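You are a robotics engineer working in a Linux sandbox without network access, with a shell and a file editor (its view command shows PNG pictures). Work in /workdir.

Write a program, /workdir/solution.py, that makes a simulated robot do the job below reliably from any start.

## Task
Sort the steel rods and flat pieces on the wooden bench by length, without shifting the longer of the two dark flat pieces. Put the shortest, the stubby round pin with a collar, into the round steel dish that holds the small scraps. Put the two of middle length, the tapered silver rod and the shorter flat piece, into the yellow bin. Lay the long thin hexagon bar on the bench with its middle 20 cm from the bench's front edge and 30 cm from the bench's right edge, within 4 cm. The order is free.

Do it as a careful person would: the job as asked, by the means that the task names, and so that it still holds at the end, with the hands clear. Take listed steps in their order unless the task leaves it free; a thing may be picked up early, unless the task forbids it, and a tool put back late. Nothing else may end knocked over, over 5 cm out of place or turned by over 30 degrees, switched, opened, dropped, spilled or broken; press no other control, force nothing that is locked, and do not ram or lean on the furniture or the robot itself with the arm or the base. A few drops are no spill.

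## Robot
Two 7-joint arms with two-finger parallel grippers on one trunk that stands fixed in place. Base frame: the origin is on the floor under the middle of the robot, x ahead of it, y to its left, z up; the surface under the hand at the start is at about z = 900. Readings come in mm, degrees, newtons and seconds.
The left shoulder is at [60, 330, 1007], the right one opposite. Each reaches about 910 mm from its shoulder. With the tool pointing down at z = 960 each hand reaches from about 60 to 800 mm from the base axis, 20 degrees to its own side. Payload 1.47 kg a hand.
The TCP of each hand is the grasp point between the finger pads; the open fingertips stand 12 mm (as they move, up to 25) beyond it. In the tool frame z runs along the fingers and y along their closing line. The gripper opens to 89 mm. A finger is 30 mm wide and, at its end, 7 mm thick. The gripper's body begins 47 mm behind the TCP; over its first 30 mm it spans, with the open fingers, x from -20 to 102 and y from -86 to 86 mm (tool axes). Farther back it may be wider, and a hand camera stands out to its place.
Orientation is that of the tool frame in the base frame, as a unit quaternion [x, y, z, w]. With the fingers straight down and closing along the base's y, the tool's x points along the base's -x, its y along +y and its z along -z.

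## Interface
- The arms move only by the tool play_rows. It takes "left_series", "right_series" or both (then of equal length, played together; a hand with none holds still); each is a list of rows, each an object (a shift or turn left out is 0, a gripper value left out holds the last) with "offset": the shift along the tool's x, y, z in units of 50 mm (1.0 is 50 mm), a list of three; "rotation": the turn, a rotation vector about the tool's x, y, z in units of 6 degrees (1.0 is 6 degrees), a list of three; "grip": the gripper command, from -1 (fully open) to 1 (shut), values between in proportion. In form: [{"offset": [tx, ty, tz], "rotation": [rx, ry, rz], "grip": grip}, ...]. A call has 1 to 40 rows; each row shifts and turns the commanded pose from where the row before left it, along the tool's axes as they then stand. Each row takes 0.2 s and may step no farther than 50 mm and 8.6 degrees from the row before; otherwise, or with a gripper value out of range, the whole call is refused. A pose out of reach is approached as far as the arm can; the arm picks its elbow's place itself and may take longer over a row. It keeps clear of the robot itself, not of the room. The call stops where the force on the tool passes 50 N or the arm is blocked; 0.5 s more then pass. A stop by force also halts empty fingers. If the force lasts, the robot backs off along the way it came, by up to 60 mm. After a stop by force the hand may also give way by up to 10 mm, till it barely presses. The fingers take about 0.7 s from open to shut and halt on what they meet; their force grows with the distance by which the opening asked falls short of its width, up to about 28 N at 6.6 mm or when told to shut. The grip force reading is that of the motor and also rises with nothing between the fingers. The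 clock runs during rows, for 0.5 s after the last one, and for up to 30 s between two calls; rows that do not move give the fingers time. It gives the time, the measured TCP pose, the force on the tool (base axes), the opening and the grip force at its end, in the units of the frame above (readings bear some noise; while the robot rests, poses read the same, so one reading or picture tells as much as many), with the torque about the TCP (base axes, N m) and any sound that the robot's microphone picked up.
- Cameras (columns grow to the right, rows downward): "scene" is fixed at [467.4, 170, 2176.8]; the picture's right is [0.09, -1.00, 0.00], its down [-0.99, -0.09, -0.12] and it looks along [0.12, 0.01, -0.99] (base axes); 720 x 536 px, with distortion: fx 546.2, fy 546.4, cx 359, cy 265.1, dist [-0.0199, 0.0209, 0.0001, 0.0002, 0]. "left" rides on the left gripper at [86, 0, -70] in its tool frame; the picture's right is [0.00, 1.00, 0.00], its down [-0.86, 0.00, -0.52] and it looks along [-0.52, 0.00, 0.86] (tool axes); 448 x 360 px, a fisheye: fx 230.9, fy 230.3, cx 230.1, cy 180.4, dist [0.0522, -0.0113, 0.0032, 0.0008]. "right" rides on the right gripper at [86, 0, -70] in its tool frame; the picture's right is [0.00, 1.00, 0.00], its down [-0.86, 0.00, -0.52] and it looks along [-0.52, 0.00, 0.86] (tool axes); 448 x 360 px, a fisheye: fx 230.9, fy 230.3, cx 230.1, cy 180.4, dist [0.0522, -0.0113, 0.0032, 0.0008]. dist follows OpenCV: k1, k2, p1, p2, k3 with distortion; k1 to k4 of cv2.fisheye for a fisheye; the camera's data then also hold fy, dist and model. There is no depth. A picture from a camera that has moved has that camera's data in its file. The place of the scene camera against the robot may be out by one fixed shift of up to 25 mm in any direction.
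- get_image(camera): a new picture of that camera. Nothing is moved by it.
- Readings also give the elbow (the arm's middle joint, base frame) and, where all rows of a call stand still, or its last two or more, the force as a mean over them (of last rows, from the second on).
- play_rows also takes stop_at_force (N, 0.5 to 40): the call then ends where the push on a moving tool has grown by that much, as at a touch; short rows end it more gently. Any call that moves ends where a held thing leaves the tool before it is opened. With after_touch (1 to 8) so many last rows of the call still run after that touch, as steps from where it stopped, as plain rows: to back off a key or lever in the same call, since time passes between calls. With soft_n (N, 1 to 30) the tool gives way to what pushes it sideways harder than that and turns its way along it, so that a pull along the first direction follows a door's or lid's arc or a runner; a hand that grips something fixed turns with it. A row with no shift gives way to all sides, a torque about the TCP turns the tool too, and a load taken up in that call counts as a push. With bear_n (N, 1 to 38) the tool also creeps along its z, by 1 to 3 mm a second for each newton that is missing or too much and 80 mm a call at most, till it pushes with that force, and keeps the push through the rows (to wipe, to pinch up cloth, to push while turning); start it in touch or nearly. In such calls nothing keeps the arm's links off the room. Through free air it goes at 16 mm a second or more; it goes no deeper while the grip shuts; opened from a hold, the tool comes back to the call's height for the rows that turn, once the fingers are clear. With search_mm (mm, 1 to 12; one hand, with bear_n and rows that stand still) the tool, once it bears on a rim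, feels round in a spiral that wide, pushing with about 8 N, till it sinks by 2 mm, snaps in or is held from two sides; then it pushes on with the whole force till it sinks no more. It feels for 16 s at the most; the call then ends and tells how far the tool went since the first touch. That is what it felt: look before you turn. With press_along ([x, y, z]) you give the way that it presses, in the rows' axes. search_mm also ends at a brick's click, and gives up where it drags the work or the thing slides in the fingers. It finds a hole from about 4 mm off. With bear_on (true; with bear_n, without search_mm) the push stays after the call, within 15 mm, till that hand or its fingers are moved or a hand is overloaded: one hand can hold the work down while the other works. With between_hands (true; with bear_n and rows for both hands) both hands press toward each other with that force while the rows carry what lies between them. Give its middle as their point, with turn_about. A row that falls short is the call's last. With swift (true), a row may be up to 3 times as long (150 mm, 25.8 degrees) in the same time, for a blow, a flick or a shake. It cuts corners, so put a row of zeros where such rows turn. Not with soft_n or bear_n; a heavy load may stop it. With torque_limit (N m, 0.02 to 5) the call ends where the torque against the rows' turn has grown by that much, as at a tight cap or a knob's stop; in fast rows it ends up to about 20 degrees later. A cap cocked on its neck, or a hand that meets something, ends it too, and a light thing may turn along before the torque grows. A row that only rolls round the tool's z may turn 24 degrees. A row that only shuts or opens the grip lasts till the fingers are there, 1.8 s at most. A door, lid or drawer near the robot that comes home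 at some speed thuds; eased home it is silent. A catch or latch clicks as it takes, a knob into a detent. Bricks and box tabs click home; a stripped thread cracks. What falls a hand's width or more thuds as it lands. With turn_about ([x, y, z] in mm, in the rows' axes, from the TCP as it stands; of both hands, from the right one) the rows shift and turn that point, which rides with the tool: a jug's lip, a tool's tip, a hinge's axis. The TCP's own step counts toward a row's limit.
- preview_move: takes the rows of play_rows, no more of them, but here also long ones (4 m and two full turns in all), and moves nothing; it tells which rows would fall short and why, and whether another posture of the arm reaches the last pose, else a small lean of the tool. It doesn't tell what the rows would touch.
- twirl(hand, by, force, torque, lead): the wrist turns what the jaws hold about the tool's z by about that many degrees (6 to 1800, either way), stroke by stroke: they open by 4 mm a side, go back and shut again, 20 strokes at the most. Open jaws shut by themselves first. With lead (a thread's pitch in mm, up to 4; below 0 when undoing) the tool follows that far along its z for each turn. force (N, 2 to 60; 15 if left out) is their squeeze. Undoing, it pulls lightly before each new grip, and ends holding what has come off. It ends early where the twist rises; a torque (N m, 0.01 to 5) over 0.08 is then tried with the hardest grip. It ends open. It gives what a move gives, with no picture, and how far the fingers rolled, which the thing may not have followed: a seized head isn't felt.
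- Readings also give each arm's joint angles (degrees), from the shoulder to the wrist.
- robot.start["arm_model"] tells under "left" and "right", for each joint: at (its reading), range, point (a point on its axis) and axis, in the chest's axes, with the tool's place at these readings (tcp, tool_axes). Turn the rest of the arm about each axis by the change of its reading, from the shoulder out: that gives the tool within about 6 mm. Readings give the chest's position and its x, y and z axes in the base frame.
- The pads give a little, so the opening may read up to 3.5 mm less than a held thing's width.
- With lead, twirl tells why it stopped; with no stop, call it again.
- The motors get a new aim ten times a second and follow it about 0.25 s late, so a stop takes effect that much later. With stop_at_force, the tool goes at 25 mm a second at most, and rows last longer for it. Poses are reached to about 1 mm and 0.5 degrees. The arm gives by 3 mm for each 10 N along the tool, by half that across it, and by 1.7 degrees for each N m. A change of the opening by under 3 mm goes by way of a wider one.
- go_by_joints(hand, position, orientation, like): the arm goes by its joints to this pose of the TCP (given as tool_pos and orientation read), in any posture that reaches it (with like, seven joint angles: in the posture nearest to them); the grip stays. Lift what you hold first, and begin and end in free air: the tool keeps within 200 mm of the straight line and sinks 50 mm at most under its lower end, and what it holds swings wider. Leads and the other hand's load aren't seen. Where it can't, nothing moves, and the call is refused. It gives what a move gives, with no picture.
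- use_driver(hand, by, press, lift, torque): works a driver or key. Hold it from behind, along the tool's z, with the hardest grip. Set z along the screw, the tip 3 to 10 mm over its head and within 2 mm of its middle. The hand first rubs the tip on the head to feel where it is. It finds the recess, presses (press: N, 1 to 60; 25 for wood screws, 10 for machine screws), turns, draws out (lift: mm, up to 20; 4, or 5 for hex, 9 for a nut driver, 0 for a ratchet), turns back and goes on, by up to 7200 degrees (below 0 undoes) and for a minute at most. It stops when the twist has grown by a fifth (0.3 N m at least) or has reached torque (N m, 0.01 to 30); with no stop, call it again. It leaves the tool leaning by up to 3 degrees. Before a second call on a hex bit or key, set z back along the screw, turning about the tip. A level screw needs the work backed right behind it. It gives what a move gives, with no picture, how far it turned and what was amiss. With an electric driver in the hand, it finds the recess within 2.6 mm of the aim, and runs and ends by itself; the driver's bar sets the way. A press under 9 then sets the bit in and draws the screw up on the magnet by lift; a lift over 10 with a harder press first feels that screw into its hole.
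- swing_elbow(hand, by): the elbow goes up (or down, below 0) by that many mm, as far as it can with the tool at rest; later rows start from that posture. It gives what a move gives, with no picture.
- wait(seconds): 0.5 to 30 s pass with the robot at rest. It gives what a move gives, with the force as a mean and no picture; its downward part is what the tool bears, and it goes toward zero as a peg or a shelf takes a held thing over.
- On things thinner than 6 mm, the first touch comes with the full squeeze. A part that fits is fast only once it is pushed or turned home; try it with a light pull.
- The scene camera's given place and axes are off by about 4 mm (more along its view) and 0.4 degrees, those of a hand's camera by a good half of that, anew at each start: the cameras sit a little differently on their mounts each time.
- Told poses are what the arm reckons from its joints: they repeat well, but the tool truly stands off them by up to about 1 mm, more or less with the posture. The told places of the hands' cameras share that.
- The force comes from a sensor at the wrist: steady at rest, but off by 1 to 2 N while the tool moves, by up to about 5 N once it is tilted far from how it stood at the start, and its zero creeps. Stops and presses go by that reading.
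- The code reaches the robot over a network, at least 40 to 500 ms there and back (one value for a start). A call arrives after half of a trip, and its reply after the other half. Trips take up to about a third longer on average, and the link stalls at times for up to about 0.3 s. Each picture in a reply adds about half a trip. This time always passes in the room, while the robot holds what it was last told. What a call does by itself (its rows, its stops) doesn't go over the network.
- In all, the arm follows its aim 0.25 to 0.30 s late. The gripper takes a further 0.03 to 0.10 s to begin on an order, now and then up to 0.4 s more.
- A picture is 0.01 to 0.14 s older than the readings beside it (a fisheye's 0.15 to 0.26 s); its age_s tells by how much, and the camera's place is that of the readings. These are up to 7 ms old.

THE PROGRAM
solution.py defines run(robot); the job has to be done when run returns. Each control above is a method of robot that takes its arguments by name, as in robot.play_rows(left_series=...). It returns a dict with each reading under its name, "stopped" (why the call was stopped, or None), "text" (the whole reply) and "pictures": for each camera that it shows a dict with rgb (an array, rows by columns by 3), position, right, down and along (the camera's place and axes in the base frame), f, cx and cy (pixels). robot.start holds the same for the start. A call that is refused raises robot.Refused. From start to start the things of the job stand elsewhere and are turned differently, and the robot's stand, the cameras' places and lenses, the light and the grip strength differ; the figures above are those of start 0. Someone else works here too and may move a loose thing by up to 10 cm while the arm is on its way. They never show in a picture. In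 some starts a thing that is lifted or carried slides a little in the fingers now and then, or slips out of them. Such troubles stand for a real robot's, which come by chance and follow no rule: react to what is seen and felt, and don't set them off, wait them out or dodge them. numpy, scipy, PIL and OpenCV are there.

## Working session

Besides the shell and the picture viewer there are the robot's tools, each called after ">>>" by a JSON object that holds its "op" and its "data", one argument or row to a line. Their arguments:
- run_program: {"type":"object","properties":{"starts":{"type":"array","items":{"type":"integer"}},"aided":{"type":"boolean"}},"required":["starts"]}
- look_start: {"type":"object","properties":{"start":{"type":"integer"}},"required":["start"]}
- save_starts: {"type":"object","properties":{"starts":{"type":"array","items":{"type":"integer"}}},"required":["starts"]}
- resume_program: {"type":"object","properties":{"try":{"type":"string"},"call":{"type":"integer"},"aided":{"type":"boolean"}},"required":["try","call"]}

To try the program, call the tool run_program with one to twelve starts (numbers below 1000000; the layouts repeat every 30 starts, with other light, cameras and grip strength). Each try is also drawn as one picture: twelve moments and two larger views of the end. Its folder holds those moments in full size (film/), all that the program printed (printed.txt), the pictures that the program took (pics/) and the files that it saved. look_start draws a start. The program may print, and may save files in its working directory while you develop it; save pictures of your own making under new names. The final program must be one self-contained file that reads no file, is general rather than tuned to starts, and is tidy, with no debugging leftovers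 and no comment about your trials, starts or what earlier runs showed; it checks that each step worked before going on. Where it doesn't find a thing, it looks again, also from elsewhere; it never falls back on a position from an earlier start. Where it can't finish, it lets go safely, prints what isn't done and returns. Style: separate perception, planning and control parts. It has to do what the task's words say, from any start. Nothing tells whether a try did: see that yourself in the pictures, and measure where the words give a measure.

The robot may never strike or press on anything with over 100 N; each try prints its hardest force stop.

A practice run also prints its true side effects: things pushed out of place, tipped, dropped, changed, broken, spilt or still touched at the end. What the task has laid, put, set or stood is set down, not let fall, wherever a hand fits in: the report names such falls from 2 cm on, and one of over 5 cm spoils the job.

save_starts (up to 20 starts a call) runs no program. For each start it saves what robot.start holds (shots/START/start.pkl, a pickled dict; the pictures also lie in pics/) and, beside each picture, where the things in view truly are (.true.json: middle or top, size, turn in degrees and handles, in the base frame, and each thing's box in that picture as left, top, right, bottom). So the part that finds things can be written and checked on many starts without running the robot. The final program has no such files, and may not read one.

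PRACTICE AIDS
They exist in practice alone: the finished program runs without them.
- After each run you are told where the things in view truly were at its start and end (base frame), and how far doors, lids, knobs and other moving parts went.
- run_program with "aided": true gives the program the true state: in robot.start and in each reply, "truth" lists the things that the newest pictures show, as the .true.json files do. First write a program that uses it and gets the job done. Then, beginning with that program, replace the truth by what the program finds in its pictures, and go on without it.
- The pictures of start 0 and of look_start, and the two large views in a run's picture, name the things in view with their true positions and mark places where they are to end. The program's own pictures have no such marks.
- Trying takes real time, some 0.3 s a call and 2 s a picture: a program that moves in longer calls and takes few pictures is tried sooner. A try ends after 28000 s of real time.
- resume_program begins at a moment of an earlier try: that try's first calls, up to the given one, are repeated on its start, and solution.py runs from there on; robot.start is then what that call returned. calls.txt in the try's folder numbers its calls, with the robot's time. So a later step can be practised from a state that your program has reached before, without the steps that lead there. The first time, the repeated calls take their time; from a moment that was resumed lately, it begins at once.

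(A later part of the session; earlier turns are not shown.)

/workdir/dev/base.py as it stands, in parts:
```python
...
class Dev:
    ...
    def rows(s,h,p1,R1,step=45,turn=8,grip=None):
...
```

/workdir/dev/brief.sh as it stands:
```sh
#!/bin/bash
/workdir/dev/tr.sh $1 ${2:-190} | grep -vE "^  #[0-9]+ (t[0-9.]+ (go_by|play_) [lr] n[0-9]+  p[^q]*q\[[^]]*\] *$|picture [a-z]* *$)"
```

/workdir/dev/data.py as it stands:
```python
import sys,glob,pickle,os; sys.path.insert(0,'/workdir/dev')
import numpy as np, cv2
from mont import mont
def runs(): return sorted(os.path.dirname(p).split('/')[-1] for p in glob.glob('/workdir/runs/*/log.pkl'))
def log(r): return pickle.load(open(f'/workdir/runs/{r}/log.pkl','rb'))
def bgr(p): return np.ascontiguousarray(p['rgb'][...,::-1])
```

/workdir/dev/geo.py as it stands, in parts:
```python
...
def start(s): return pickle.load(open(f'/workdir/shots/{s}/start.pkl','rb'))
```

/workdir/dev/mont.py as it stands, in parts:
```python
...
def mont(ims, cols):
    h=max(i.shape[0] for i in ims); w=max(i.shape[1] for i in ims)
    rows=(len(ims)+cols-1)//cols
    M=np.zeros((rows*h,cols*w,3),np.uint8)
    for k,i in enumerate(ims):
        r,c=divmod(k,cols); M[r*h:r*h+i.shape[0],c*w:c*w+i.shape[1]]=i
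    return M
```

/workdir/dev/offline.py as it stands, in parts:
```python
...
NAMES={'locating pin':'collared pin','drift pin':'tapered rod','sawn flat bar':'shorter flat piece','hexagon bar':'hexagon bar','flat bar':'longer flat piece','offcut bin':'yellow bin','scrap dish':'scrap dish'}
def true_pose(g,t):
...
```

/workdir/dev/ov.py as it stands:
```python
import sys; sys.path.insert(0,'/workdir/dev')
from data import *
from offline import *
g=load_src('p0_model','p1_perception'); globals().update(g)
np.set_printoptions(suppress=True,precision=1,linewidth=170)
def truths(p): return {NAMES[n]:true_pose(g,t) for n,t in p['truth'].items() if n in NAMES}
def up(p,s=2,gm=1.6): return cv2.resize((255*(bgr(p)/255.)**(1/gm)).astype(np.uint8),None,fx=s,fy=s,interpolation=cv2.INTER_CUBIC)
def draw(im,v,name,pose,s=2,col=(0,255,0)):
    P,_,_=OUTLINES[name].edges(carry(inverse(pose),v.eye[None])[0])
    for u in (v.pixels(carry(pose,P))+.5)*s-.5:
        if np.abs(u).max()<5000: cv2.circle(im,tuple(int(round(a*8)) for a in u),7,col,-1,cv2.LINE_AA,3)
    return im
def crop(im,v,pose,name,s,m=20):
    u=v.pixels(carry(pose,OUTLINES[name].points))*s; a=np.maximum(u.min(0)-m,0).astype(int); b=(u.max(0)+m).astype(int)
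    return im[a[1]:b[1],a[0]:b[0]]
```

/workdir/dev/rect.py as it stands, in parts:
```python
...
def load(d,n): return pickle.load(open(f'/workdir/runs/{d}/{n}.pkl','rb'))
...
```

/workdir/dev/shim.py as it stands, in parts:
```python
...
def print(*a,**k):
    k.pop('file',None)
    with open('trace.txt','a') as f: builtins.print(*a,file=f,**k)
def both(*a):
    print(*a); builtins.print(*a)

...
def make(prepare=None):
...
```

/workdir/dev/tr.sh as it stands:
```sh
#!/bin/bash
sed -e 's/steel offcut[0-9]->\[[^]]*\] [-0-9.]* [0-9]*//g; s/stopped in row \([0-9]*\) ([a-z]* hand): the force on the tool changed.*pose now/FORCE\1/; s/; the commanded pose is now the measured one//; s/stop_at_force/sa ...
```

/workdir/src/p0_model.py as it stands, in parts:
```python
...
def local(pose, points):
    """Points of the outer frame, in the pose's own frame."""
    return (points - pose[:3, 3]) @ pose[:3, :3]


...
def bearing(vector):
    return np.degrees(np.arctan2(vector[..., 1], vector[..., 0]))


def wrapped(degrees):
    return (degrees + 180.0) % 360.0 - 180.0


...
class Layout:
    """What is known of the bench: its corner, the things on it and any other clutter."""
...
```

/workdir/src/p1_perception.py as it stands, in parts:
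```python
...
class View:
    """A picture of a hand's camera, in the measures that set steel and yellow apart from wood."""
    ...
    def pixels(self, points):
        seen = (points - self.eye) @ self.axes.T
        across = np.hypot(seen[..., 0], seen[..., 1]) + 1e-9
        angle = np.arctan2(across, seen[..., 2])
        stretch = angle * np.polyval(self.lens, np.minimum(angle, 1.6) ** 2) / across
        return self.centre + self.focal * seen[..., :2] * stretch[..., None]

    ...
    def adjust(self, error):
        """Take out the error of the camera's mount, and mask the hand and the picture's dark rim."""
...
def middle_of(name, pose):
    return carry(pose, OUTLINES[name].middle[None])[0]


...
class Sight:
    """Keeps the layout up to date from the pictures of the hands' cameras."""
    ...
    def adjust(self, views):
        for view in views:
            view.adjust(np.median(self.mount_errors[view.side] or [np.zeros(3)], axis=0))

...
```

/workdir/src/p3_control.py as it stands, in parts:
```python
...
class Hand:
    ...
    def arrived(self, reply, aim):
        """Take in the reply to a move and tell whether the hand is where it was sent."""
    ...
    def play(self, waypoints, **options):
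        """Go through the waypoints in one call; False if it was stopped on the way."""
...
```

```bash
cd /workdir; dev/brief.sh 017_start40 210 | cut -c1-210
```

```text
    [0] find_bench 0.2s [ 301.5 -749.5  900. ]
    [1] survey 30.4s 12 views; MISSING ['collared pin']
        yellow  [531. 273. 962.] 65/0 s0.63 err[-1.7  0.2 -0.6]
        longer  [521. -58. 904.] -0/0 s0.69 err[ 1.1  1.6 -0. ]
        scrap d [832. 102. 921.] 0/0 s0.50 err[-4.  -1.1 -0. ]
        hexagon [ 522. -241.  910.] -0/0 err[ 2.2 -1.2 -0.5]
        shorter [554. -44. 925.] 101/90 s0.56 err[1.2 1.2 2. ]
        tapered [325. 222. 914.] 102/0 s0.58 err[-1.6  1.2  0. ]
PLAN hexagon bar right final 0.0 tilt 0
    [2] confirm 0.3s True hexagon [ 522. -240.  910.] -0/0 s0.56 err[ 1.9 -0.2 -0.5]
  #48 t316.6 play_ r n14 {'saf': 4.0} p[521.9, -239.8, 926.5] w48.3 F[-0.1, -0.2, 0.5] q[  9   3   2 120   0  57  11] 
    [3] confirm 0.2s True hexagon [ 522. -240.  910.] -0/0 s0.56 err[ 2.  -0.4 -0.3]
  #51 t320.0 play_ r n6  p[521.8, -240.1, 966.6] w22.1 F[-0.2, -0.2, -10.2] q[  9   0   2 116   0  63  11]  hexagon bar->[520, -240, 949] 180.0 0
    [4] in_hand 0.2s [ 0.   0.  16.9] was [ 0.   0.  16.9] hexagon [ 522. -240.  950.] -0/0 s0.63 err[ 1.7 -0.1  0.7]
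    weight 10.90 lever [0.  0.9] expected [-0.1 -0. ]
  #53 t322.8 play_ r n6  p[523.7, -347.5, 969.1] w0.0 F[-0.1, -0.5, 0.5] q[  3  -1  -5 118   0  63 -24] stopped in row 6 (right hand): the held thing left the tool hexagon bar->[524, -286, 910] -170.0 0
  #54 t323.9 wait r n0  p[523.8, -347.4, 969.1] w0.0 F[-0.2, -0.4, 0.4] q[  3  -1  -5 118   0  63 -24] 
Looking again: the hexagon bar has slipped from the fingers.
    [5] survey 23.3s 11 views; MISSING []
        yellow  [532. 273. 962.] 65/0 s0.65 err[-1.2  0.6 -0.7]
        longer  [521. -58. 904.] -0/0 s0.62 err[ 1.4  1.9 -0. ]
        scrap d [831. 101. 921.] 0/0 s0.50 err[-4.6 -1.7 -0. ]
        hexagon [ 525. -285.  910.] 10/0 s0.61 err[ 0.8  1.3 -0.5]
        shorter [553. -45. 926.] 101/90 s0.59 err[ 0.  -0.1  3. ]
        tapered [328. 224. 914.] 101/0 s0.58 err[0.7 3.  0. ]
        collare [832. 100. 968.] 21/0 s0.51 err[-2.1 -2.1 -0. ]
PLAN hexagon bar right final 0.0 tilt 0
    [6] confirm 0.4s True hexagon [ 525. -285.  910.] 10/0 s0.72 err[ 1.4  0.6 -0.5]
  #95 t405.5 play_ r n14 {'saf': 4.0} p[526.1, -285.6, 926.2] w48.3 F[-0.5, -0.3, 0.4] q[  4   2   2 121   0  56  -4] 
    [7] confirm 0.3s True hexagon [ 526. -286.  910.] 10/0 s0.73 err[ 1.5  0.5 -0.2]
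  #98 t409.0 play_ r n6  p[525.7, -285.6, 966.4] w22.1 F[-0.4, -0.2, -10.6] q[  3   0   2 117   0  63  -5]  hexagon bar->[524, -286, 950] -170.0 0
    [8] in_hand 0.2s [ 0.   0.  16.9] was [ 0.   0.  16.9] hexagon [ 526. -286.  949.] 10/0 s0.71 err[ 1.7  0.4 -0.5]
    weight 10.80 lever [-0.9  1.9] expected [ 0. -0.]
  #100 t411.0 play_ r n4  p[521.9, -364.8, 968.7] w21.8 F[-0.6, 0.2, -10] q[ -1  -1  -3 118   0  63 -28]  hexagon bar->[520, -365, 951] -157.0 0
  #101 t413.0 play_ r n5  p[502.1, -450.1, 971.2] w22.1 F[-0.4, -0.3, -11] q[ -6  -2  -9 119  -1  63 -54]  hexagon bar->[501, -451, 954] -140.0 0
    [9] in_hand 0.2s [ 0.   0.  16.9] was [ 0.   0.  16.9] hexagon [ 502. -450.  954.] 40/0 s0.81 err[1.1 0.8 0.3]
  #103 t415.4 play_ r n7 {'saf': 4.0} p[502, -450.2, 938.6] w22.1 F[-0.2, -0.4, -10.5] q[ -6   0  -9 122   0  58 -55]  hexagon bar->[501, -451, 921] -140.0 0
  #104 t418.1 play_ r n23 {'saf': 2.5} p[502.1, -449.9, 926.7] w22.1 F[-0.3, 0, -8.8] q[ -6   0  -9 124   0  56 -55] FORCE10  hexagon bar->[501, -451, 910] -140.0 0
  #105 t419.2 wait r n0  p[502.1, -449.9, 926.7] w22.1 F[-0.6, 0.1, -9] q[ -6   0  -9 124   0  56 -55] 
    touch 0.3
  #108 t421.9 wait r n0  p[502.1, -450, 926.7] w21.8 F[-1.1, -0.2, -0.4] q[ -6   0  -9 124   0  56 -55] 
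    [10] confirm 0.3s True hexagon [ 502. -449.  910.] 39/0 s0.92 err[ 2.3  1.7 -0.4]
PLAN tapered rod left final 2.22 tilt 7
    [11] confirm 0.2s True tapered [326. 220. 914.] 101/0 s0.77 err[-1.  -0.6 -0.1]
  #122 t448.4 play_ l n14 {'saf': 4.0} p[335.2, 169.3, 928.7] w45.9 F[0.4, -0.9, 0.1] q[ 29 -23   4 145  -4  63 136] 
    [12] confirm 0.3s True tapered [326. 220. 914.] 101/0 s0.67 err[-1.4 -0.9 -0.4]
  #125 t452.2 play_ l n6  p[335.8, 170.3, 969.3] w32.0 F[0.6, 0, -4.9] q[ 31 -26   2 140  -4  70 135]  drift pin->[326, 222, 953] 101.0 0
    [13] in_hand 0.3s [49.6 -0.  21.4] was [49.6 -0.  21.4] tapered [326. 221. 954.] 101/0 s0.75 err[-0.   0.2  0.1]
    weight 4.70 lever [ 4.3 36.2] expected [-1.9  9.7]
  #127 t453.5 play_ l n1  p[350.9, 170, 968.6] w32.0 F[0.6, -1, -5.9] q[ 30 -23   2 138  -5  70 134]  drift pin->[342, 221, 953] 101.0 0
  #128 t456.1 play_ l n7  p[351.2, 169.3, 1089.2] w31.6 F[-0.1, -0.5, -5.6] q[ 29 -24   3 119  -4  89 132]  drift pin->[342, 221, 1071] 101.0 3
  #129 t458.6 play_ l n9  p[384.9, 180.4, 1097.5] w31.6 F[0.7, -0.6, -5.3] q[ 35 -19  -6 114  -5  90  95]  drift pin->[404, 228, 1076] 66.0 5
  #130 t461.2 play_ l n10  p[422.1, 197.2, 1104.2] w31.6 F[0.4, -0.4, -5.2] q[ 37 -14 -14 108  -4  90  52]  drift pin->[464, 222, 1079] 29.0 10
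  #132 t465.1 play_ l n10  p[458.9, 220.4, 1109.3] w31.6 F[0.6, -0.6, -5.5] q[ 22  -8  -6 102   0  91   6]  drift pin->[506, 213, 1082] -10.0 13
  #133 t467.6 play_ l n9  p[492.2, 248, 1111.9] w31.6 F[0.8, -0.2, -5.6] q[ 21  -4 -11  97   2  91 -34]  drift pin->[526, 213, 1087] -45.0 12
  #134 t470.0 play_ l n9  p[524.7, 280.8, 1112.4] w31.6 F[0.5, -0.6, -5.4] q[ 18   2 -14  90   5  91 -76]  drift pin->[532, 231, 1091] -80.0 9
  #136 t473.7 play_ l n9  p[552.7, 318.7, 1110.1] w27.5 F[0.7, -0.1, -5.9] q[  12    7  -16   85    8   92 -118]  drift pin->[531, 273, 1083] -115.0 29
  #138 t476.1 play_ l n2  p[552.4, 318.3, 1076.3] w27.5 F[0.3, -0.4, -5] q[  10    6  -13   92    8   86 -118]  drift pin->[531, 272, 1050] -115.0 29
    [14] in_hand 0.2s [49.6 -0.  21.4] was [49.6 -0.  21.4] tapered [ 531.  271. 1061.] -115/0 s0.38 err[-0.4 -1.8 12.2]
    [15] in_place 0.0s True yellow  [533. 273. 962.] 64/0 s0.68 err[ 0.4  0.3 -0.7]
  #141 t483.0 play_ l n25 {'saf': 4.0} p[554.4, 318.9, 954] w27.5 F[0.4, -0.1, -5.5] q[  10    8  -12  109    8   67 -121]  drift pin->[533, 273, 927] -115.0 29
  #142 t485.3 play_ l n30 {'saf': 2.5} p[554.7, 318.8, 945.8] w27.5 F[0.5, -0.1, -5.8] q[  10    8  -12  110    9   66 -121] FORCE8 li drift pin->[533, 273, 919] -115.0 29
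  #143 t486.4 wait l n0  p[554.9, 318.9, 946.1] w27.5 F[0.3, -0.2, -5.5] q[  10    8  -12  110    9   66 -121] 
    touch 13.6
  #145 t488.3 wait l n0  p[555.1, 319, 945.7] w27.5 F[1.3, 0.4, -1.9] q[  10    9  -12  110    9   66 -121] 
  #147 t490.2 wait l n0  p[555.1, 319, 945.6] w27.5 F[0.8, 0, 2.1] q[  10    9  -12  110    9   66 -121] 
  #149 t493.3 play_ l n1  p[554.4, 319, 945.4] w39.4 F[-0.2, 0.5, -1] q[  10    9  -12  110    9   66 -121]  drift pin->[529, 276, 919] -115.0 14
  #150 t496.3 play_ l n12  p[553.7, 318.4, 1075.6] w39.4 F[0.4, 0.2, -0.5] q[   9    6  -11   92    7   85 -119]  drift pin->[524, 278, 918] -116.0 0
    [16] confirm 0.3s True tapered [525. 275. 931.] -115/0 s0.64 err[ 1.  -2.6 12.8]
PLAN shorter flat piece left RELAY 0.0 tilt 0
    [17] confirm 0.3s True shorter [552. -42. 924.] 101/90 s0.90 err[-1.4  2.6  1.1]
  #157 t511.5 play_ l n14 {'saf': 4.0} p[554.4, -55.5, 949.4] w35.7 F[0.8, -0.4, -0.1] q[ 36  32   3  75  -2  72 -40] 
    [18] confirm 0.3s True shorter [552. -42. 921.] 101/90 s0.90 err[-1.4  3.3 -1.6]
  #160 t515.0 play_ l n6  p[554.4, -55.4, 989.3] w9.9 F[0.4, 0, -5.5] q[ 36  32   3  70  -2  78 -40]  sawn flat bar->[553, -45, 963] -79.0 90
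    [19] in_hand 0.1s [-13.   -0.   25.1] was [-13.   -0.   25.1] shorter [552. -43. 964.] 101/90 s0.92 err[-1.   2.3  1.2]
    weight 5.70 lever [-8.8 29.8] expected [-2.4 12.7]
  #162 t519.8 play_ l n6  p[489.4, -150.2, 977.6] w9.9 F[0, -1, -4.8] q[ 53  35   1  68 -16  77 -21]  sawn flat bar->[494, -136, 950] -78.0 104
  #163 t522.2 play_ l n8  p[388, -256.4, 981.5] w9.9 F[-0.7, -2.6, -4.5] q[ 74  38  -4  67 -31  74   0]  sawn flat bar->[402, -243, 956] -79.0 121
    [20] in_hand 0.1s [-13.   -0.   25.1] was [-13.   -0.   25.1] shorter [ 398. -241.  960.] 101/58 s0.81 err[-3.6  2.4  4.5]
  #165 t525.5 play_ l n1  p[384, -257.7, 981.4] w9.9 F[-0.2, -2.1, -4.2] q[ 74  38  -4  67 -31  74   0]  sawn flat bar->[398, -244, 956] -79.0 121
  #166 t527.5 play_ l n7 {'saf': 4.0} p[384.8, -257.8, 948.4] w9.9 F[-0.2, -2.3, -4.1] q[ 74  39  -4  70 -31  70   2]  sawn flat bar->[399, -244, 923] -79.0 121
  #167 t529.6 play_ l n23 {'saf': 2.5} p[384.7, -258.1, 940.6] w9.9 F[-0.3, -2.4, -3.2] q[ 74  39  -4  72 -32  69   3] FORCE8 li sawn flat bar->[399, -245, 915] -79.0 122
  #168 t530.8 wait l n0  p[384.2, -257.8, 940.6] w9.9 F[0.1, -2.1, -3.1] q[ 74  39  -4  72 -32  69   3] 
    touch 4.1
  #170 t532.7 wait l n0  p[383.9, -258, 940.5] w9.9 F[-0.6, -3.5, -1.1] q[ 74  39  -4  72 -32  69   3] 
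  #172 t534.6 wait l n0  p[383.8, -257.7, 940.3] w9.9 F[-2.1, -2.3, 5] q[ 74  39  -4  72 -32  69   4] 
  #174 t537.5 play_ l n1  p[383.5, -257.9, 939.8] w24.1 F[-0.9, -2.3, -0.4] q[ 74  39  -4  72 -32  69   4]  sawn flat bar->[394, -245, 914] -79.0 137
  #175 t539.1 play_ l n5  p[352.5, -264, 988.1] w24.1 F[-0.7, -2.4, 0.4] q[ 76  37  -3  67 -31  76   3]  sawn flat bar->[389, -246, 905] -79.0 180
    [21] confirm 0.2s True shorter [ 386. -242.  905.] 101/0 s0.76 err[-3.1  3.9 -0.2]
PLAN shorter flat piece left final 4.13 tilt 7
    [22] confirm 0.2s True shorter [ 387. -243.  905.] 101/0 s0.93 err[-1.8  3.2 -0.2]
  #180 t548.9 play_ l n14 {'saf': 4.0} p[389, -253.1, 928] w56.1 F[0.4, -0.3, -0.2] q[ 58  37   2  74   1  63 -20] 
    [23] confirm 0.3s True shorter [ 387. -242.  905.] 101/0 s0.94 err[-1.8  4.  -0.1]
  #183 t552.3 play_ l n6  p[389.7, -252.4, 967.1] w29.9 F[0.2, -0.3, -5.5] q[ 58  36   3  68   1  69 -20]  sawn flat bar->[389, -245, 944] -79.0 180
    [24] in_hand 0.2s [-12.9   0.   21.6] was [-12.9   0.   21.6] shorter [ 388. -242.  944.] 101/0 s0.93 err[-1.2  3.5  0.1]
    weight 5.10 lever [-3.9 11.8] expected [-1.9  9.9]
  #185 t553.4 play_ l n1  p[403.5, -253, 967.4] w29.9 F[0.7, -1, -5.4] q[ 57  38   3  65   1  70 -21]  sawn flat bar->[403, -246, 944] -79.0 180
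  #186 t557.4 play_ l n15  p[538, -11.9, 1064.4] w29.9 F[0.3, -1, -4.7] q[ 38  18   0  79  -5  78 -60]  sawn flat bar->[542, -1, 1041] -97.0 170
  #187 t561.1 play_ l n15  p[534.3, 242.8, 1139.1] w0.0 F[-0.2, -1.5, 0.9] q[ 23  -1  -7  91 -13  87 -97] stopped in row 15 (left hand): the held thing left the tool offcut bin->[533, 268, 962] 153.0 0 sawn fla
  #188 t562.2 wait l n0  p[534.6, 242.9, 1139.3] w0.0 F[0.3, -1.1, 0.1] q[ 23  -1  -7  91 -12  87 -97] 
Looking again: the shorter flat piece has slipped from the fingers.
    [25] survey 30.4s 11 views; MISSING []
        yellow  [533. 267. 963.] 63/0 s0.65 err[-1.3 -2.9  0. ]
        longer  [521. -59. 904.] -0/0 s0.65 err[ 0.9  1.2 -0. ]
        scrap d [837. 103. 921.] 0/0 s0.57 err[ 1.   0.1 -0. ]
        hexagon [ 502. -451.  910.] 40/0 s0.63 err[ 2.2 -0.1 -0.5]
        shorter [616. 230. 905.] 63/0 s0.58 err[ 38.3 -27.  -37. ]
        tapered [525. 275. 926.] -115/3 s0.46 err[-0.2 -1.7  8.2]
        collare [835. 101. 969.] 10/0 s0.60 err[ 0.8 -0.5  0. ]
    [26] survey 23.3s 11 views; MISSING []
        yellow  [535. 267. 963.] 64/0 s0.60 err[ 0.7 -3.1  0.2]
        longer  [520. -59. 904.] 0/0 s0.60 err[ 0.4  0.6 -0. ]
        scrap d [836. 102. 921.] 0/0 s0.52 err[ 0.1 -1.4 -0. ]
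        hexagon [ 503. -452.  910.] 39/0 s0.65 err[ 2.7 -1.2 -0.5]
        shorter [616. 232. 905.] 64/0 s0.43 err[ 38.  -25.2 -37. ]
        tapered [528. 276. 922.] -114/3 s0.56 err[ 3.  -0.7  3.7]
        collare [835. 101. 969.] -144/0 s0.55 err[ 0.7 -1.3  0. ]
    [27] survey 27.0s 11 views; MISSING []
        yellow  [533. 267. 963.] 63/0 s0.57 err[-0.6 -2.7  0.2]
        longer  [521. -58. 904.] -0/0 s0.66 err[ 1.   1.7 -0. ]
        scrap d [837. 102. 921.] -0/0 s0.54 err[ 0.8 -0.8 -0. ]
        hexagon [ 503. -451.  910.] 39/0 s0.64 err[ 2.7 -0.2 -0.5]
        shorter [616. 234. 905.] 63/0 err[ 37.8 -23.  -37. ]
        tapered [529. 275. 918.] -113/0 s0.55 err[ 3.5 -2.3  0. ]
        collare [835. 101. 969.] -135/0 s0.58 err[ 1.4 -1.4  0. ]
    [28] survey 20.7s 11 views; MISSING []
        yellow  [534. 267. 963.] 63/0 s0.63 err[ 0.4 -3.2  0.4]
        longer  [520. -59. 904.] 0/0 s0.64 err[ 0.3  0.5 -0. ]
        scrap d [836. 104. 921.] -0/0 s0.55 err[ 0.4  0.6 -0. ]
        hexagon [ 502. -451.  910.] 40/0 s0.67 err[ 1.9 -0.3 -0.5]
        shorter [582. 249. 909.] 63/0 s0.50 err[  4.1  -7.9 -33. ]
        tapered [528. 274. 918.] -113/0 s0.54 err[ 3.2 -2.8  0. ]
        collare [835. 101. 969.] -136/0 s0.58 err[ 0.8 -0.6  0. ]
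Done: the collared pin is at its goal.
Not done properly: the shorter flat piece fell to its goal and could not be taken up again.
Done: the tapered rod is at its goal.
Done: the hexagon bar is at its goal.
```

View /workdir/runs/017_start40/film.png

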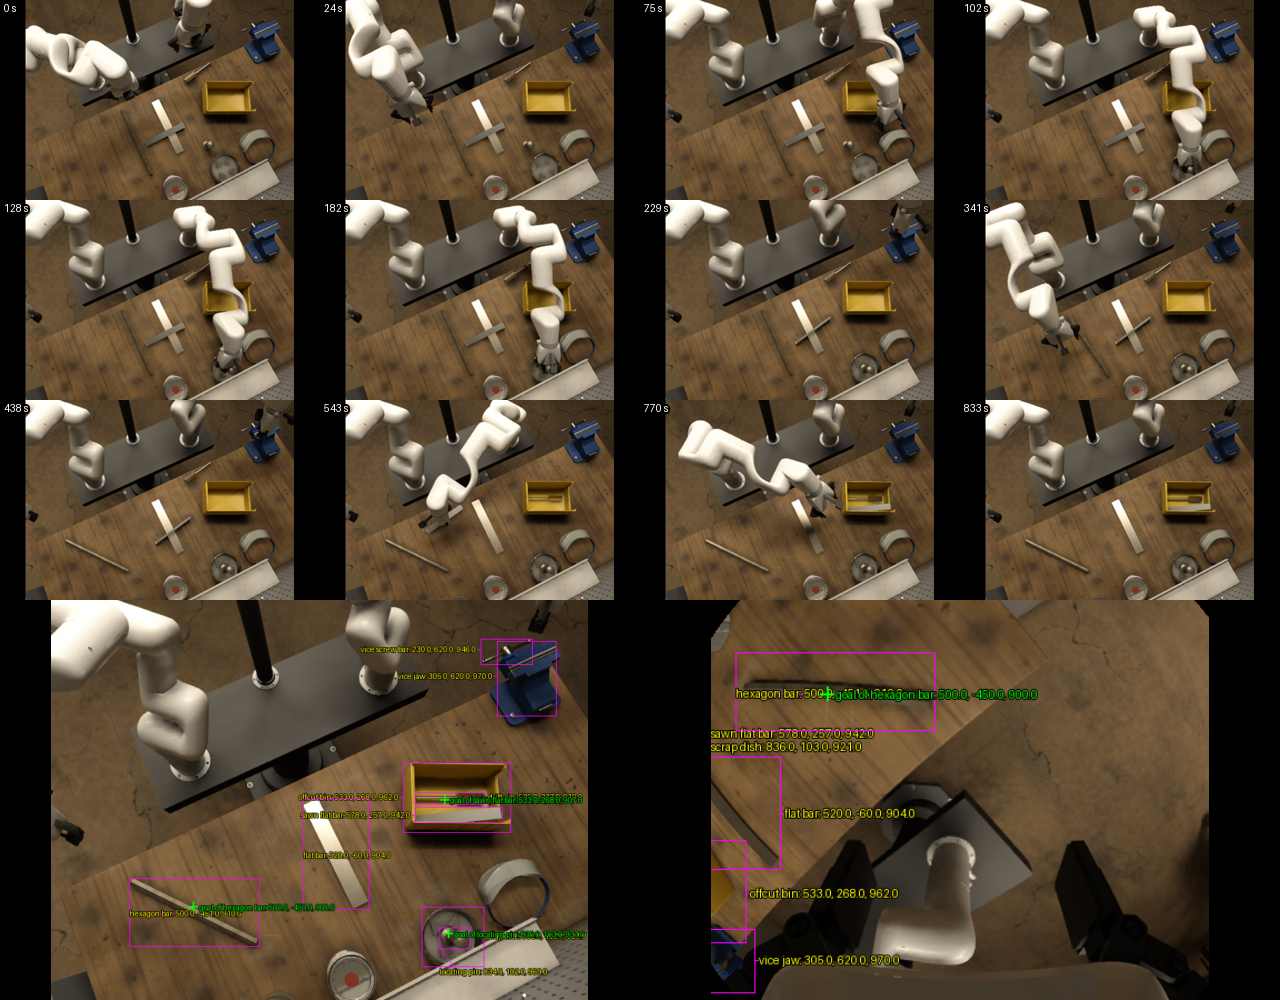

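```bash
cd /workdir; cat > dev/drops.py <<'E'
"""Practice harness: opens the fingers during a carry, to put the recovery into awkward states."""
import numpy as np
from shim import make, both

def dropper(g, rule):
    """rule(job, hand, waypoints, options) -> index of the waypoint at which to open, or None."""
    H, J = g['Hand'], g['Job']; play = H.play; init = J.__init__; state = {}
    def job_init(s, robot):
        init(s, robot); state['job'] = s
        state['rng'] = np.random.default_rng(int(abs(robot.start['left_tool_pos'][0] * 1000 + float(robot.start['pictures']['left']['rgb'].sum()))) if robot.start.get('pictures', {}).get('left') else 0)
    J.__init__ = job_init
    def dropping(s, waypoints, **options):
        k = rule(state, s, waypoints, options) if s.load is not None else None
        if k is None: return play(s, waypoints, **options)
        waypoints = waypoints[:k + 3]; rows = []
        for i, (a, b) in enumerate(zip([s.aim, *waypoints], waypoints)):
            step = g['inverse'](a) @ b; tw = g['Rotation'].from_matrix(step[:3, :3]).as_rotvec(degrees=True)
            rows.append({'offset': (step[:3, 3] / 50).tolist(), 'rotation': (tw / 6).tolist()})
            if i == k: rows[-1]['grip'] = 1 - 2 * (s.width + 10) / 88.8
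        both('HARNESS DROP', s.load.name, (waypoints[min(k, len(waypoints) - 1)] @ s.load.hold)[:3, 3].round())
        key = s.side + '_series'
        s.robot.play_rows(**{key: rows + [{}] * 3})
        return s.arrived(s.robot.play_rows(**{key: [{'grip': 1}]}), waypoints[-1])
    H.play = dropping

def near_bin(g, repick):
    def rule(state, hand, waypoints, options):
        job, n = state['job'], hand.load.name
        if n in state.setdefault('done', set()) or g['GOALS'][n] != g['BIN']: return None
        limit = state.setdefault(n, state['rng'].uniform(8, 170)); b = job.layout.poses[g['BIN']][:2, 3]
        for k, w in enumerate(waypoints):
            if np.linalg.norm(g['centre_of'](n, w @ hand.load.hold)[:2] - b) < limit + 42 * (n == g['ROD']) * (limit < 50):
                state['done'].add(n)
                if not repick: job.tries[n] = 99
                return k
    return rule

def collect():
    def prepare(g):
        dropper(g, near_bin(g, False)); J = g['Job']; init = J.__init__
        def job_init(s, robot): init(s, robot); s.tries[g['PIN']] = s.tries[g['HEX_BAR']] = 99
        J.__init__ = job_init; J.left_to_do = lambda s: []
    return make(prepare)
E
cat > solution.py <<'E'
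import sys
sys.path.insert(0,'/workdir/dev')
import drops
run=drops.collect()
E
tail -2 runs/017_start40/calls.txt; head -2 runs/017_start40/calls.txt
```

```text
455 831.6 s go_by_joints
456 833.2 s go_by_joints
1 3.4 s go_by_joints
2 6.8 s go_by_joints
```

>>> {"op": "run_program", "data": {
  "starts": [0,2,4,6,8,12],
  "aided": true
}}

```text
start 0: the program ran to its end; ended at 295 s after 144 calls; force stops 0; side effects: tray drift was dropped, not set down; burr bar was dropped, not set down; drift pin was let fall 15 cm into its place; sawn flat bar was let fall 18 cm into its place; picture: runs/018_start0/film.png
truly, at the start (base frame, mm): locating pin middle [565.0, 280.0, 955.0], turned 102.0 degrees; scrap dish middle [866.0, 313.0, 921.0], turned -173.0 degrees; drift pin middle [320.0, 375.0, 914.0], turned 87.0 degrees; offcut bin middle [561.0, 608.0, 962.0], turned 148.0 degrees; sawn flat bar middle [553.0, 109.0, 912.0], turned -90.0 degrees; hexagon bar middle [501.0, -133.0, 910.0], turned -158.0 degrees; fitting bench top top [625.0, 80.0, 900.0], turned -90.0 degrees; flat bar middle [520.0, 140.0, 904.0], turned -180.0 degrees
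truly, at the end (base frame, mm): locating pin middle [565.0, 280.0, 955.0], turned 102.0 degrees; scrap dish middle [866.0, 313.0, 921.0], turned -173.0 degrees; drift pin middle [626.0, 574.0, 918.0], turned 62.0 degrees; offcut bin middle [574.0, 591.0, 962.0], turned 153.0 degrees; sawn flat bar middle [592.0, 582.0, 909.0], turned 54.0 degrees; hexagon bar middle [501.0, -133.0, 910.0], turned -158.0 degrees; fitting bench top top [625.0, 80.0, 900.0], turned -90.0 degrees; flat bar middle [520.0, 140.0, 904.0], turned -180.0 degrees; vice jaw middle [305.0, 820.0, 970.0], slid to -0.0 (shut 0.0, open 80.0); vice screw bar middle [230.0, 820.0, 946.0], turned to -0.0 degrees (shut 0.0, open 200.0)
truly, parts that move: vice jaw slides from 0 (shut) to 80 (open) mm: -0 at the start, -0 to -0 on the way, -0 at the end; vice screw bar turns from 0 (shut) to 200 (open) degrees: -0 at the start, -0 to -0 on the way, -0 at the end
PLAN shorter flat piece left final 4.22 tilt 0
HARNESS DROP shorter flat piece [ 568.  603. 1119.]
Looking again: the shorter flat piece has slipped from the fingers.
PLAN tapered rod left final 1.75 tilt 7
HARNESS DROP tapered rod [ 546.  552. 1098.]
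Looking again: the tapered rod has slipped from the fingers.
Not done: the collared pin was not seen at its goal.
Not done properly: the shorter flat piece fell to its goal and could not be taken up again.
Not done: the tapered rod was not seen at its goal.
Not done: the hexagon bar was not seen at its goal.

start 2: the program ran to its end; ended at 345 s after 154 calls; force stops 0; side effects: tray drift was dropped, not set down; burr bar was dropped, not set down; drift pin was let fall 20 cm into its place; sawn flat bar was let fall 13 cm into its place; picture: runs/018_start2/film.png
truly, at the start (base frame, mm): locating pin middle [727.0, 138.0, 955.0], turned 7.0 degrees; scrap dish middle [910.0, 146.0, 921.0], turned 163.0 degrees; drift pin middle [550.0, 70.0, 914.0], turned -90.0 degrees; offcut bin middle [569.0, 362.0, 962.0], turned 2.0 degrees; sawn flat bar middle [653.0, 9.0, 912.0], turned -90.0 degrees; hexagon bar middle [620.0, -140.0, 910.0], turned 180.0 degrees; fitting bench top top [725.0, -20.0, 900.0], turned -90.0 degrees; flat bar middle [620.0, 40.0, 904.0], turned 180.0 degrees
truly, at the end (base frame, mm): locating pin middle [727.0, 138.0, 955.0], turned 7.0 degrees; scrap dish middle [910.0, 146.0, 921.0], turned 163.0 degrees; drift pin middle [574.0, 342.0, 918.0], turned 91.0 degrees; offcut bin middle [574.0, 357.0, 962.0], turned 1.0 degrees; sawn flat bar middle [617.0, 312.0, 948.0], turned -95.0 degrees; hexagon bar middle [620.0, -140.0, 910.0], turned 180.0 degrees; fitting bench top top [725.0, -20.0, 900.0], turned -90.0 degrees; flat bar middle [620.0, 40.0, 904.0], turned 180.0 degrees; vice screw bar middle [330.0, 720.0, 946.0], turned to -0.0 degrees (shut 0.0, open 200.0); vice jaw middle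 [405.0, 720.0, 970.0], slid to -0.0 (shut 0.0, open 80.0)
truly, parts that move: vice screw bar turns from 0 (shut) to 200 (open) degrees: -0 at the start, -0 to -0 on the way, -0 at the end; vice jaw slides from 0 (shut) to 80 (open) mm: -0 at the start, -0 to -0 on the way, -0 at the end
PLAN shorter flat piece left final 4.61 tilt 7
HARNESS DROP shorter flat piece [ 608.  309. 1101.]
Looking again: the shorter flat piece has slipped from the fingers.
PLAN tapered rod left final 1.65 tilt 0
HARNESS DROP tapered rod [ 581.  353. 1127.]
Looking again: the tapered rod has slipped from the fingers.
Not done: the collared pin was not seen at its goal.
Not done properly: the shorter flat piece fell to its goal and could not be taken up again.
Not done properly: the tapered rod fell to its goal and could not be taken up again.
Not done: the hexagon bar was not seen at its goal.

start 4: the program ran to its end; ended at 256 s after 142 calls; force stops 0; side effects: tray drift was dropped, not set down; burr bar was dropped, not set down; drift pin was let fall 14 cm into its place; sawn flat bar was let fall 19 cm into its place; picture: runs/018_start4/film.png
truly, at the start (base frame, mm): locating pin middle [565.0, 284.0, 955.0], turned 94.0 degrees; scrap dish middle [830.0, 121.0, 921.0], turned 87.0 degrees; drift pin middle [419.0, 183.0, 914.0], turned -115.0 degrees; offcut bin middle [561.0, 430.0, 962.0], turned 73.0 degrees; sawn flat bar middle [603.0, 9.0, 912.0], turned -90.0 degrees; hexagon bar middle [570.0, -140.0, 910.0], turned -180.0 degrees; fitting bench top top [675.0, -20.0, 900.0], turned -90.0 degrees; flat bar middle [570.0, 40.0, 904.0], turned -180.0 degrees
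truly, at the end (base frame, mm): locating pin middle [569.0, 285.0, 955.0], turned 96.0 degrees; scrap dish middle [830.0, 121.0, 921.0], turned 87.0 degrees; drift pin middle [542.0, 239.0, 914.0], turned -73.0 degrees; offcut bin middle [566.0, 412.0, 962.0], turned 69.0 degrees; sawn flat bar middle [568.0, 419.0, 909.0], turned -32.0 degrees; hexagon bar middle [570.0, -140.0, 910.0], turned -180.0 degrees; fitting bench top top [675.0, -20.0, 900.0], turned -90.0 degrees; flat bar middle [570.0, 40.0, 904.0], turned -180.0 degrees; vice jaw middle [355.0, 720.0, 970.0], slid to -0.0 (shut 0.0, open 80.0); vice screw bar middle [280.0, 720.0, 946.0], turned to -0.0 degrees (shut 0.0, open 200.0)
truly, parts that move: vice jaw slides from 0 (shut) to 80 (open) mm: -0 at the start, -0 to -0 on the way, -0 at the end; vice screw bar turns from 0 (shut) to 200 (open) degrees: -0 at the start, -0 to -0 on the way, -0 at the end
PLAN shorter flat piece left final 4.21 tilt 0
HARNESS DROP shorter flat piece [ 563.  358. 1112.]
Looking again: the shorter flat piece has slipped from the fingers.
PLAN tapered rod left final 1.75 tilt 7
HARNESS DROP tapered rod [ 509.  245. 1067.]
Looking again: the tapered rod has slipped from the fingers.
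Not done: the collared pin was not seen at its goal.
Not done properly: the shorter flat piece fell to its goal and could not be taken up again.
Not done: the tapered rod was not seen at its goal.
Not done: the hexagon bar was not seen at its goal.

start 6: the program ran to its end; ended at 315 s after 143 calls; force stops 0; side effects: tray drift was dropped, not set down; burr bar was dropped, not set down; drift pin was let fall 9 cm into its place; sawn flat bar was let fall 15 cm into its place; picture: runs/018_start6/film.png
truly, at the start (base frame, mm): locating pin middle [451.0, 334.0, 955.0], turned 24.0 degrees; scrap dish middle [773.0, 232.0, 921.0], turned -122.0 degrees; drift pin middle [351.0, 296.0, 914.0], turned -84.0 degrees; offcut bin middle [408.0, 541.0, 962.0], turned 98.0 degrees; sawn flat bar middle [453.0, 109.0, 912.0], turned -90.0 degrees; hexagon bar middle [420.0, -40.0, 910.0], turned 180.0 degrees; fitting bench top top [525.0, 80.0, 900.0], turned -90.0 degrees; flat bar middle [420.0, 140.0, 904.0], turned 180.0 degrees; lid middle [700.0, 40.0, 1019.0], turned 180.0 degrees
truly, at the end (base frame, mm): locating pin middle [451.0, 334.0, 955.0], turned 24.0 degrees; scrap dish middle [773.0, 232.0, 921.0], turned -122.0 degrees; drift pin middle [314.0, 553.0, 980.0], turned 125.0 degrees; offcut bin middle [406.0, 539.0, 962.0], turned 98.0 degrees; sawn flat bar middle [492.0, 398.0, 905.0], turned -27.0 degrees; hexagon bar middle [420.0, -40.0, 910.0], turned 180.0 degrees; fitting bench top top [525.0, 80.0, 900.0], turned -90.0 degrees; flat bar middle [420.0, 140.0, 904.0], turned 180.0 degrees; vice jaw middle [205.0, 820.0, 970.0], slid to -0.0 (shut 0.0, open 80.0)
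truly, parts that move: vice jaw slides from 0 (shut) to 80 (open) mm: -0 at the start, -0 to -0 on the way, -0 at the end; vice screw bar turns from 0 (shut) to 200 (open) degrees: -0 at the start, -0 to -0 on the way, -0 at the end
PLAN shorter flat piece left final 4.47 tilt 0
HARNESS DROP shorter flat piece [ 479.  416. 1092.]
Looking again: the shorter flat piece has slipped from the fingers.
PLAN tapered rod left final 2.16 tilt 14
HARNESS DROP tapered rod [ 414.  480. 1068.]
Looking again: the tapered rod has slipped from the fingers.
Not done: the collared pin was not seen at its goal.
Not done: the shorter flat piece was not seen at its goal.
Not done: the tapered rod was not seen at its goal.
Not done: the hexagon bar was not seen at its goal.

start 8: the program ran to its end; ended at 288 s after 145 calls; force stops 0; side effects: burr bar was dropped, not set down; sawn flat bar was let fall 18 cm into its place; picture: runs/018_start8/film.png
truly, at the start (base frame, mm): locating pin middle [542.0, 262.0, 955.0], turned -180.0 degrees; scrap dish middle [729.0, 136.0, 921.0], turned 155.0 degrees; drift pin middle [299.0, 163.0, 914.0], turned -37.0 degrees; offcut bin middle [392.0, 482.0, 962.0], turned -3.0 degrees; sawn flat bar middle [453.0, -41.0, 912.0], turned -90.0 degrees; hexagon bar middle [420.0, -190.0, 910.0], turned -180.0 degrees; fitting bench top top [525.0, -70.0, 900.0], turned -90.0 degrees; flat bar middle [420.0, -10.0, 904.0], turned -180.0 degrees; water jug middle [700.0, -310.0, 972.0], turned -150.0 degrees; lid middle [700.0, -110.0, 1019.0], turned -180.0 degrees; tin of primer middle [700.0, -110.0, 958.0], turned -180.0 degrees
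truly, at the end (base frame, mm): locating pin middle [542.0, 262.0, 955.0], turned -180.0 degrees; scrap dish middle [729.0, 136.0, 921.0], turned 155.0 degrees; drift pin middle [401.0, 272.0, 914.0], turned 158.0 degrees; offcut bin middle [392.0, 484.0, 962.0], turned -3.0 degrees; sawn flat bar middle [478.0, 377.0, 905.0], turned -112.0 degrees; hexagon bar middle [420.0, -190.0, 910.0], turned -180.0 degrees; fitting bench top top [525.0, -70.0, 900.0], turned -90.0 degrees; flat bar middle [420.0, -10.0, 904.0], turned -180.0 degrees; vice jaw middle [205.0, 670.0, 970.0], slid to -0.0 (shut 0.0, open 80.0); vice screw bar middle [130.0, 670.0, 946.0], turned to -0.0 degrees (shut 0.0, open 200.0)
truly, parts that move: vice jaw slides from 0 (shut) to 80 (open) mm: -0 at the start, -0 to -0 on the way, -0 at the end; vice screw bar turns from 0 (shut) to 200 (open) degrees: -0 at the start, -0 to -0 on the way, -0 at the end
PLAN shorter flat piece left final 4.03 tilt 0
HARNESS DROP shorter flat piece [ 472.  376. 1095.]
Looking again: the shorter flat piece has slipped from the fingers.
PLAN tapered rod left final 1.65 tilt 0
HARNESS DROP tapered rod [ 405.  405. 1103.]
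Looking again: the tapered rod has slipped from the fingers.
Not done: the collared pin was not seen at its goal.
Not done: the shorter flat piece was not seen at its goal.
Not done: the tapered rod was not seen at its goal.
Not done: the hexagon bar was not seen at its goal.

start 12: the program ran to its end; ended at 563 s after 297 calls; force stops 0; side effects: tray drift was dropped, not set down; burr bar was dropped, not set down; drift pin was let fall 16 cm into its place; sawn flat bar was let fall 17 cm into its place; picture: runs/018_start12/film.png
truly, at the start (base frame, mm): locating pin middle [550.0, 170.0, 955.0], turned 180.0 degrees; scrap dish middle [710.0, 160.0, 921.0], turned 180.0 degrees; drift pin middle [350.0, 70.0, 914.0], turned -90.0 degrees; offcut bin middle [469.0, 299.0, 962.0], turned -92.0 degrees; sawn flat bar middle [453.0, 9.0, 912.0], turned -90.0 degrees; hexagon bar middle [420.0, -140.0, 910.0], turned 180.0 degrees; fitting bench top top [525.0, -20.0, 900.0], turned -90.0 degrees; flat bar middle [420.0, 40.0, 904.0], turned -180.0 degrees
truly, at the end (base frame, mm): locating pin middle [550.0, 170.0, 955.0], turned -180.0 degrees; scrap dish middle [710.0, 160.0, 921.0], turned 180.0 degrees; drift pin middle [275.0, 62.0, 914.0], turned -62.0 degrees; offcut bin middle [467.0, 306.0, 962.0], turned -89.0 degrees; sawn flat bar middle [551.0, 226.0, 915.0], turned -179.0 degrees; hexagon bar middle [420.0, -140.0, 910.0], turned 180.0 degrees; fitting bench top top [525.0, -20.0, 900.0], turned -90.0 degrees; flat bar middle [420.0, 40.0, 904.0], turned 180.0 degrees; vice jaw middle [205.0, 720.0, 970.0], slid to -0.0 (shut 0.0, open 80.0); vice screw bar middle [130.0, 720.0, 946.0], turned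 to -0.0 degrees (shut 0.0, open 200.0)
truly, parts that move: vice jaw slides from 0 (shut) to 80 (open) mm: -0 at the start, -0 to -0 on the way, -0 at the end; vice screw bar turns from 0 (shut) to 200 (open) degrees: -0 at the start, -0 to -0 on the way, -0 at the end
PLAN shorter flat piece left final 4.91 tilt 14
Looking again: the shorter flat piece was not met as planned.
PLAN shorter flat piece left final 5.23 tilt 14
Looking again: the shorter flat piece has slipped from the fingers.
PLAN shorter flat piece left final 6.58 tilt 22
HARNESS DROP shorter flat piece [ 533.  197. 1095.]
Looking again: the shorter flat piece has slipped from the fingers.
PLAN tapered rod left final 1.65 tilt 0
Looking again: the tapered rod has slipped from the fingers.
PLAN tapered rod left final 1.65 tilt 0
HARNESS DROP tapered rod [ 403.  136. 1082.]
Looking again: the tapered rod has slipped from the fingers.
Not done: the collared pin was not seen at its goal.
Not done: the shorter flat piece was not seen at its goal.
Not done: the tapered rod was not seen at its goal.
Not done: the hexagon bar was not seen at its goal.
```

```bash
cd /workdir; export OMP_NUM_THREADS=1; cat > dev/landed.py <<'E'
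"""landed.py PREFIX: for each survey after a drop, the closest view of the dropped piece, with my estimate."""
import sys; sys.path.insert(0,'/workdir/dev')
from ov import *
ims=[]
for r in runs():
    if not any(r.startswith(x) for x in sys.argv[1:]): continue
    lg=log(r); last=None
    for i,e in enumerate(lg):
        if e['what']=='in_hand': last=e['args'][0][0]
        elif e['what']=='confirm': last=None
        elif e['what']=='survey' and last:
            n,last=last,None; T={}
            for a in e['views']: T.update(a[0]['truth'])
            t=[t for k,t in T.items() if NAMES.get(k)==n]
            if not t: print(r,i,n,'no truth'); continue
            t=t[0]; c=np.array(t['centre'],float); B=true_pose(g,T['offcut bin'])
            vs=[View(*a) for a in e['views']]; S=Sight(Layout()); S.mount_errors=e['mount']; S.adjust(vs)
            k=int(np.argmin([np.linalg.norm((v.eye-c)[:2]) for v in vs])); v=vs[k]; s=2
            im=up(e['views'][k][0],s); p=e['after'].get(n)
            if p is not None: draw(im,v,n,p,s,(0,255,0))
            u=(v.pixels(c[None])[0]*s).astype(int)+250; im=cv2.copyMakeBorder(im,250,250,250,250,0)[u[1]-200:u[1]+200,u[0]-200:u[0]+200].copy()
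            cv2.putText(im,f'{r} {i} {n[:5]}',(5,15),0,.5,(255,255,255)); ims.append(im)
            print(r,i,n[:7],'in bin frame',local(B,c),'yaw',round(wrapped(t['yaw']-bearing(B[:3,0]))),'tilt',t['tilt'],'MISSING' if p is None else f'err {middle_of(n,p)-c}')
cv2.imwrite('/workdir/v/landed.png',mont(ims,4))
E
python dev/landed.py 018
```

```text
018_start0 5 shorter in bin frame [ -0.1 -31.1   9. ] yaw -5 tilt 0 err [-1.   0.8  0. ]
018_start0 9 tapered in bin frame [  8.5 -54.1  18. ] yaw -1 tilt 0 MISSING
018_start12 8 shorter in bin frame [-80.3 294.4  12. ] yaw 65 tilt 4 err [-0.6  0.6 -0.9]
018_start12 12 shorter in bin frame [-82.6  81.5  15. ] yaw 0 tilt 90 err [-1.5  0.9  0. ]
018_start12 19 tapered in bin frame [196.2 240.6  14. ] yaw 117 tilt 120 err [-1.4  0.7  0. ]
018_start2 5 shorter in bin frame [48.7 42.2 49. ] yaw -7 tilt 21 err [ 50.4  86.8 -44. ]
018_start2 9 tapered in bin frame [15.  -0.3 18. ] yaw -180 tilt 0 err [ 0.7 12.8  0. ]
018_start4 5 shorter in bin frame [-0.6  7.3  9. ] yaw -11 tilt 0 err [-1.3  0.6  0. ]
018_start4 9 tapered in bin frame [  39.6 -170.1   14. ] yaw -52 tilt 0 err [-0.9  0.6  0. ]
018_start6 5 shorter in bin frame [  63.3 -153.3    5. ] yaw -35 tilt 0 err [0.6 0.  0. ]
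018_start6 9 tapered in bin frame [-89.2  26.7  80. ] yaw 117 tilt 132 MISSING
018_start8 5 shorter in bin frame [100.4  91.4   5. ] yaw -19 tilt 180 err [-1.2  1.2  0. ]
018_start8 9 tapered in bin frame [211.2  20.1  14. ] yaw -109 tilt 60 err [-0.2  1.9  0. ]
```

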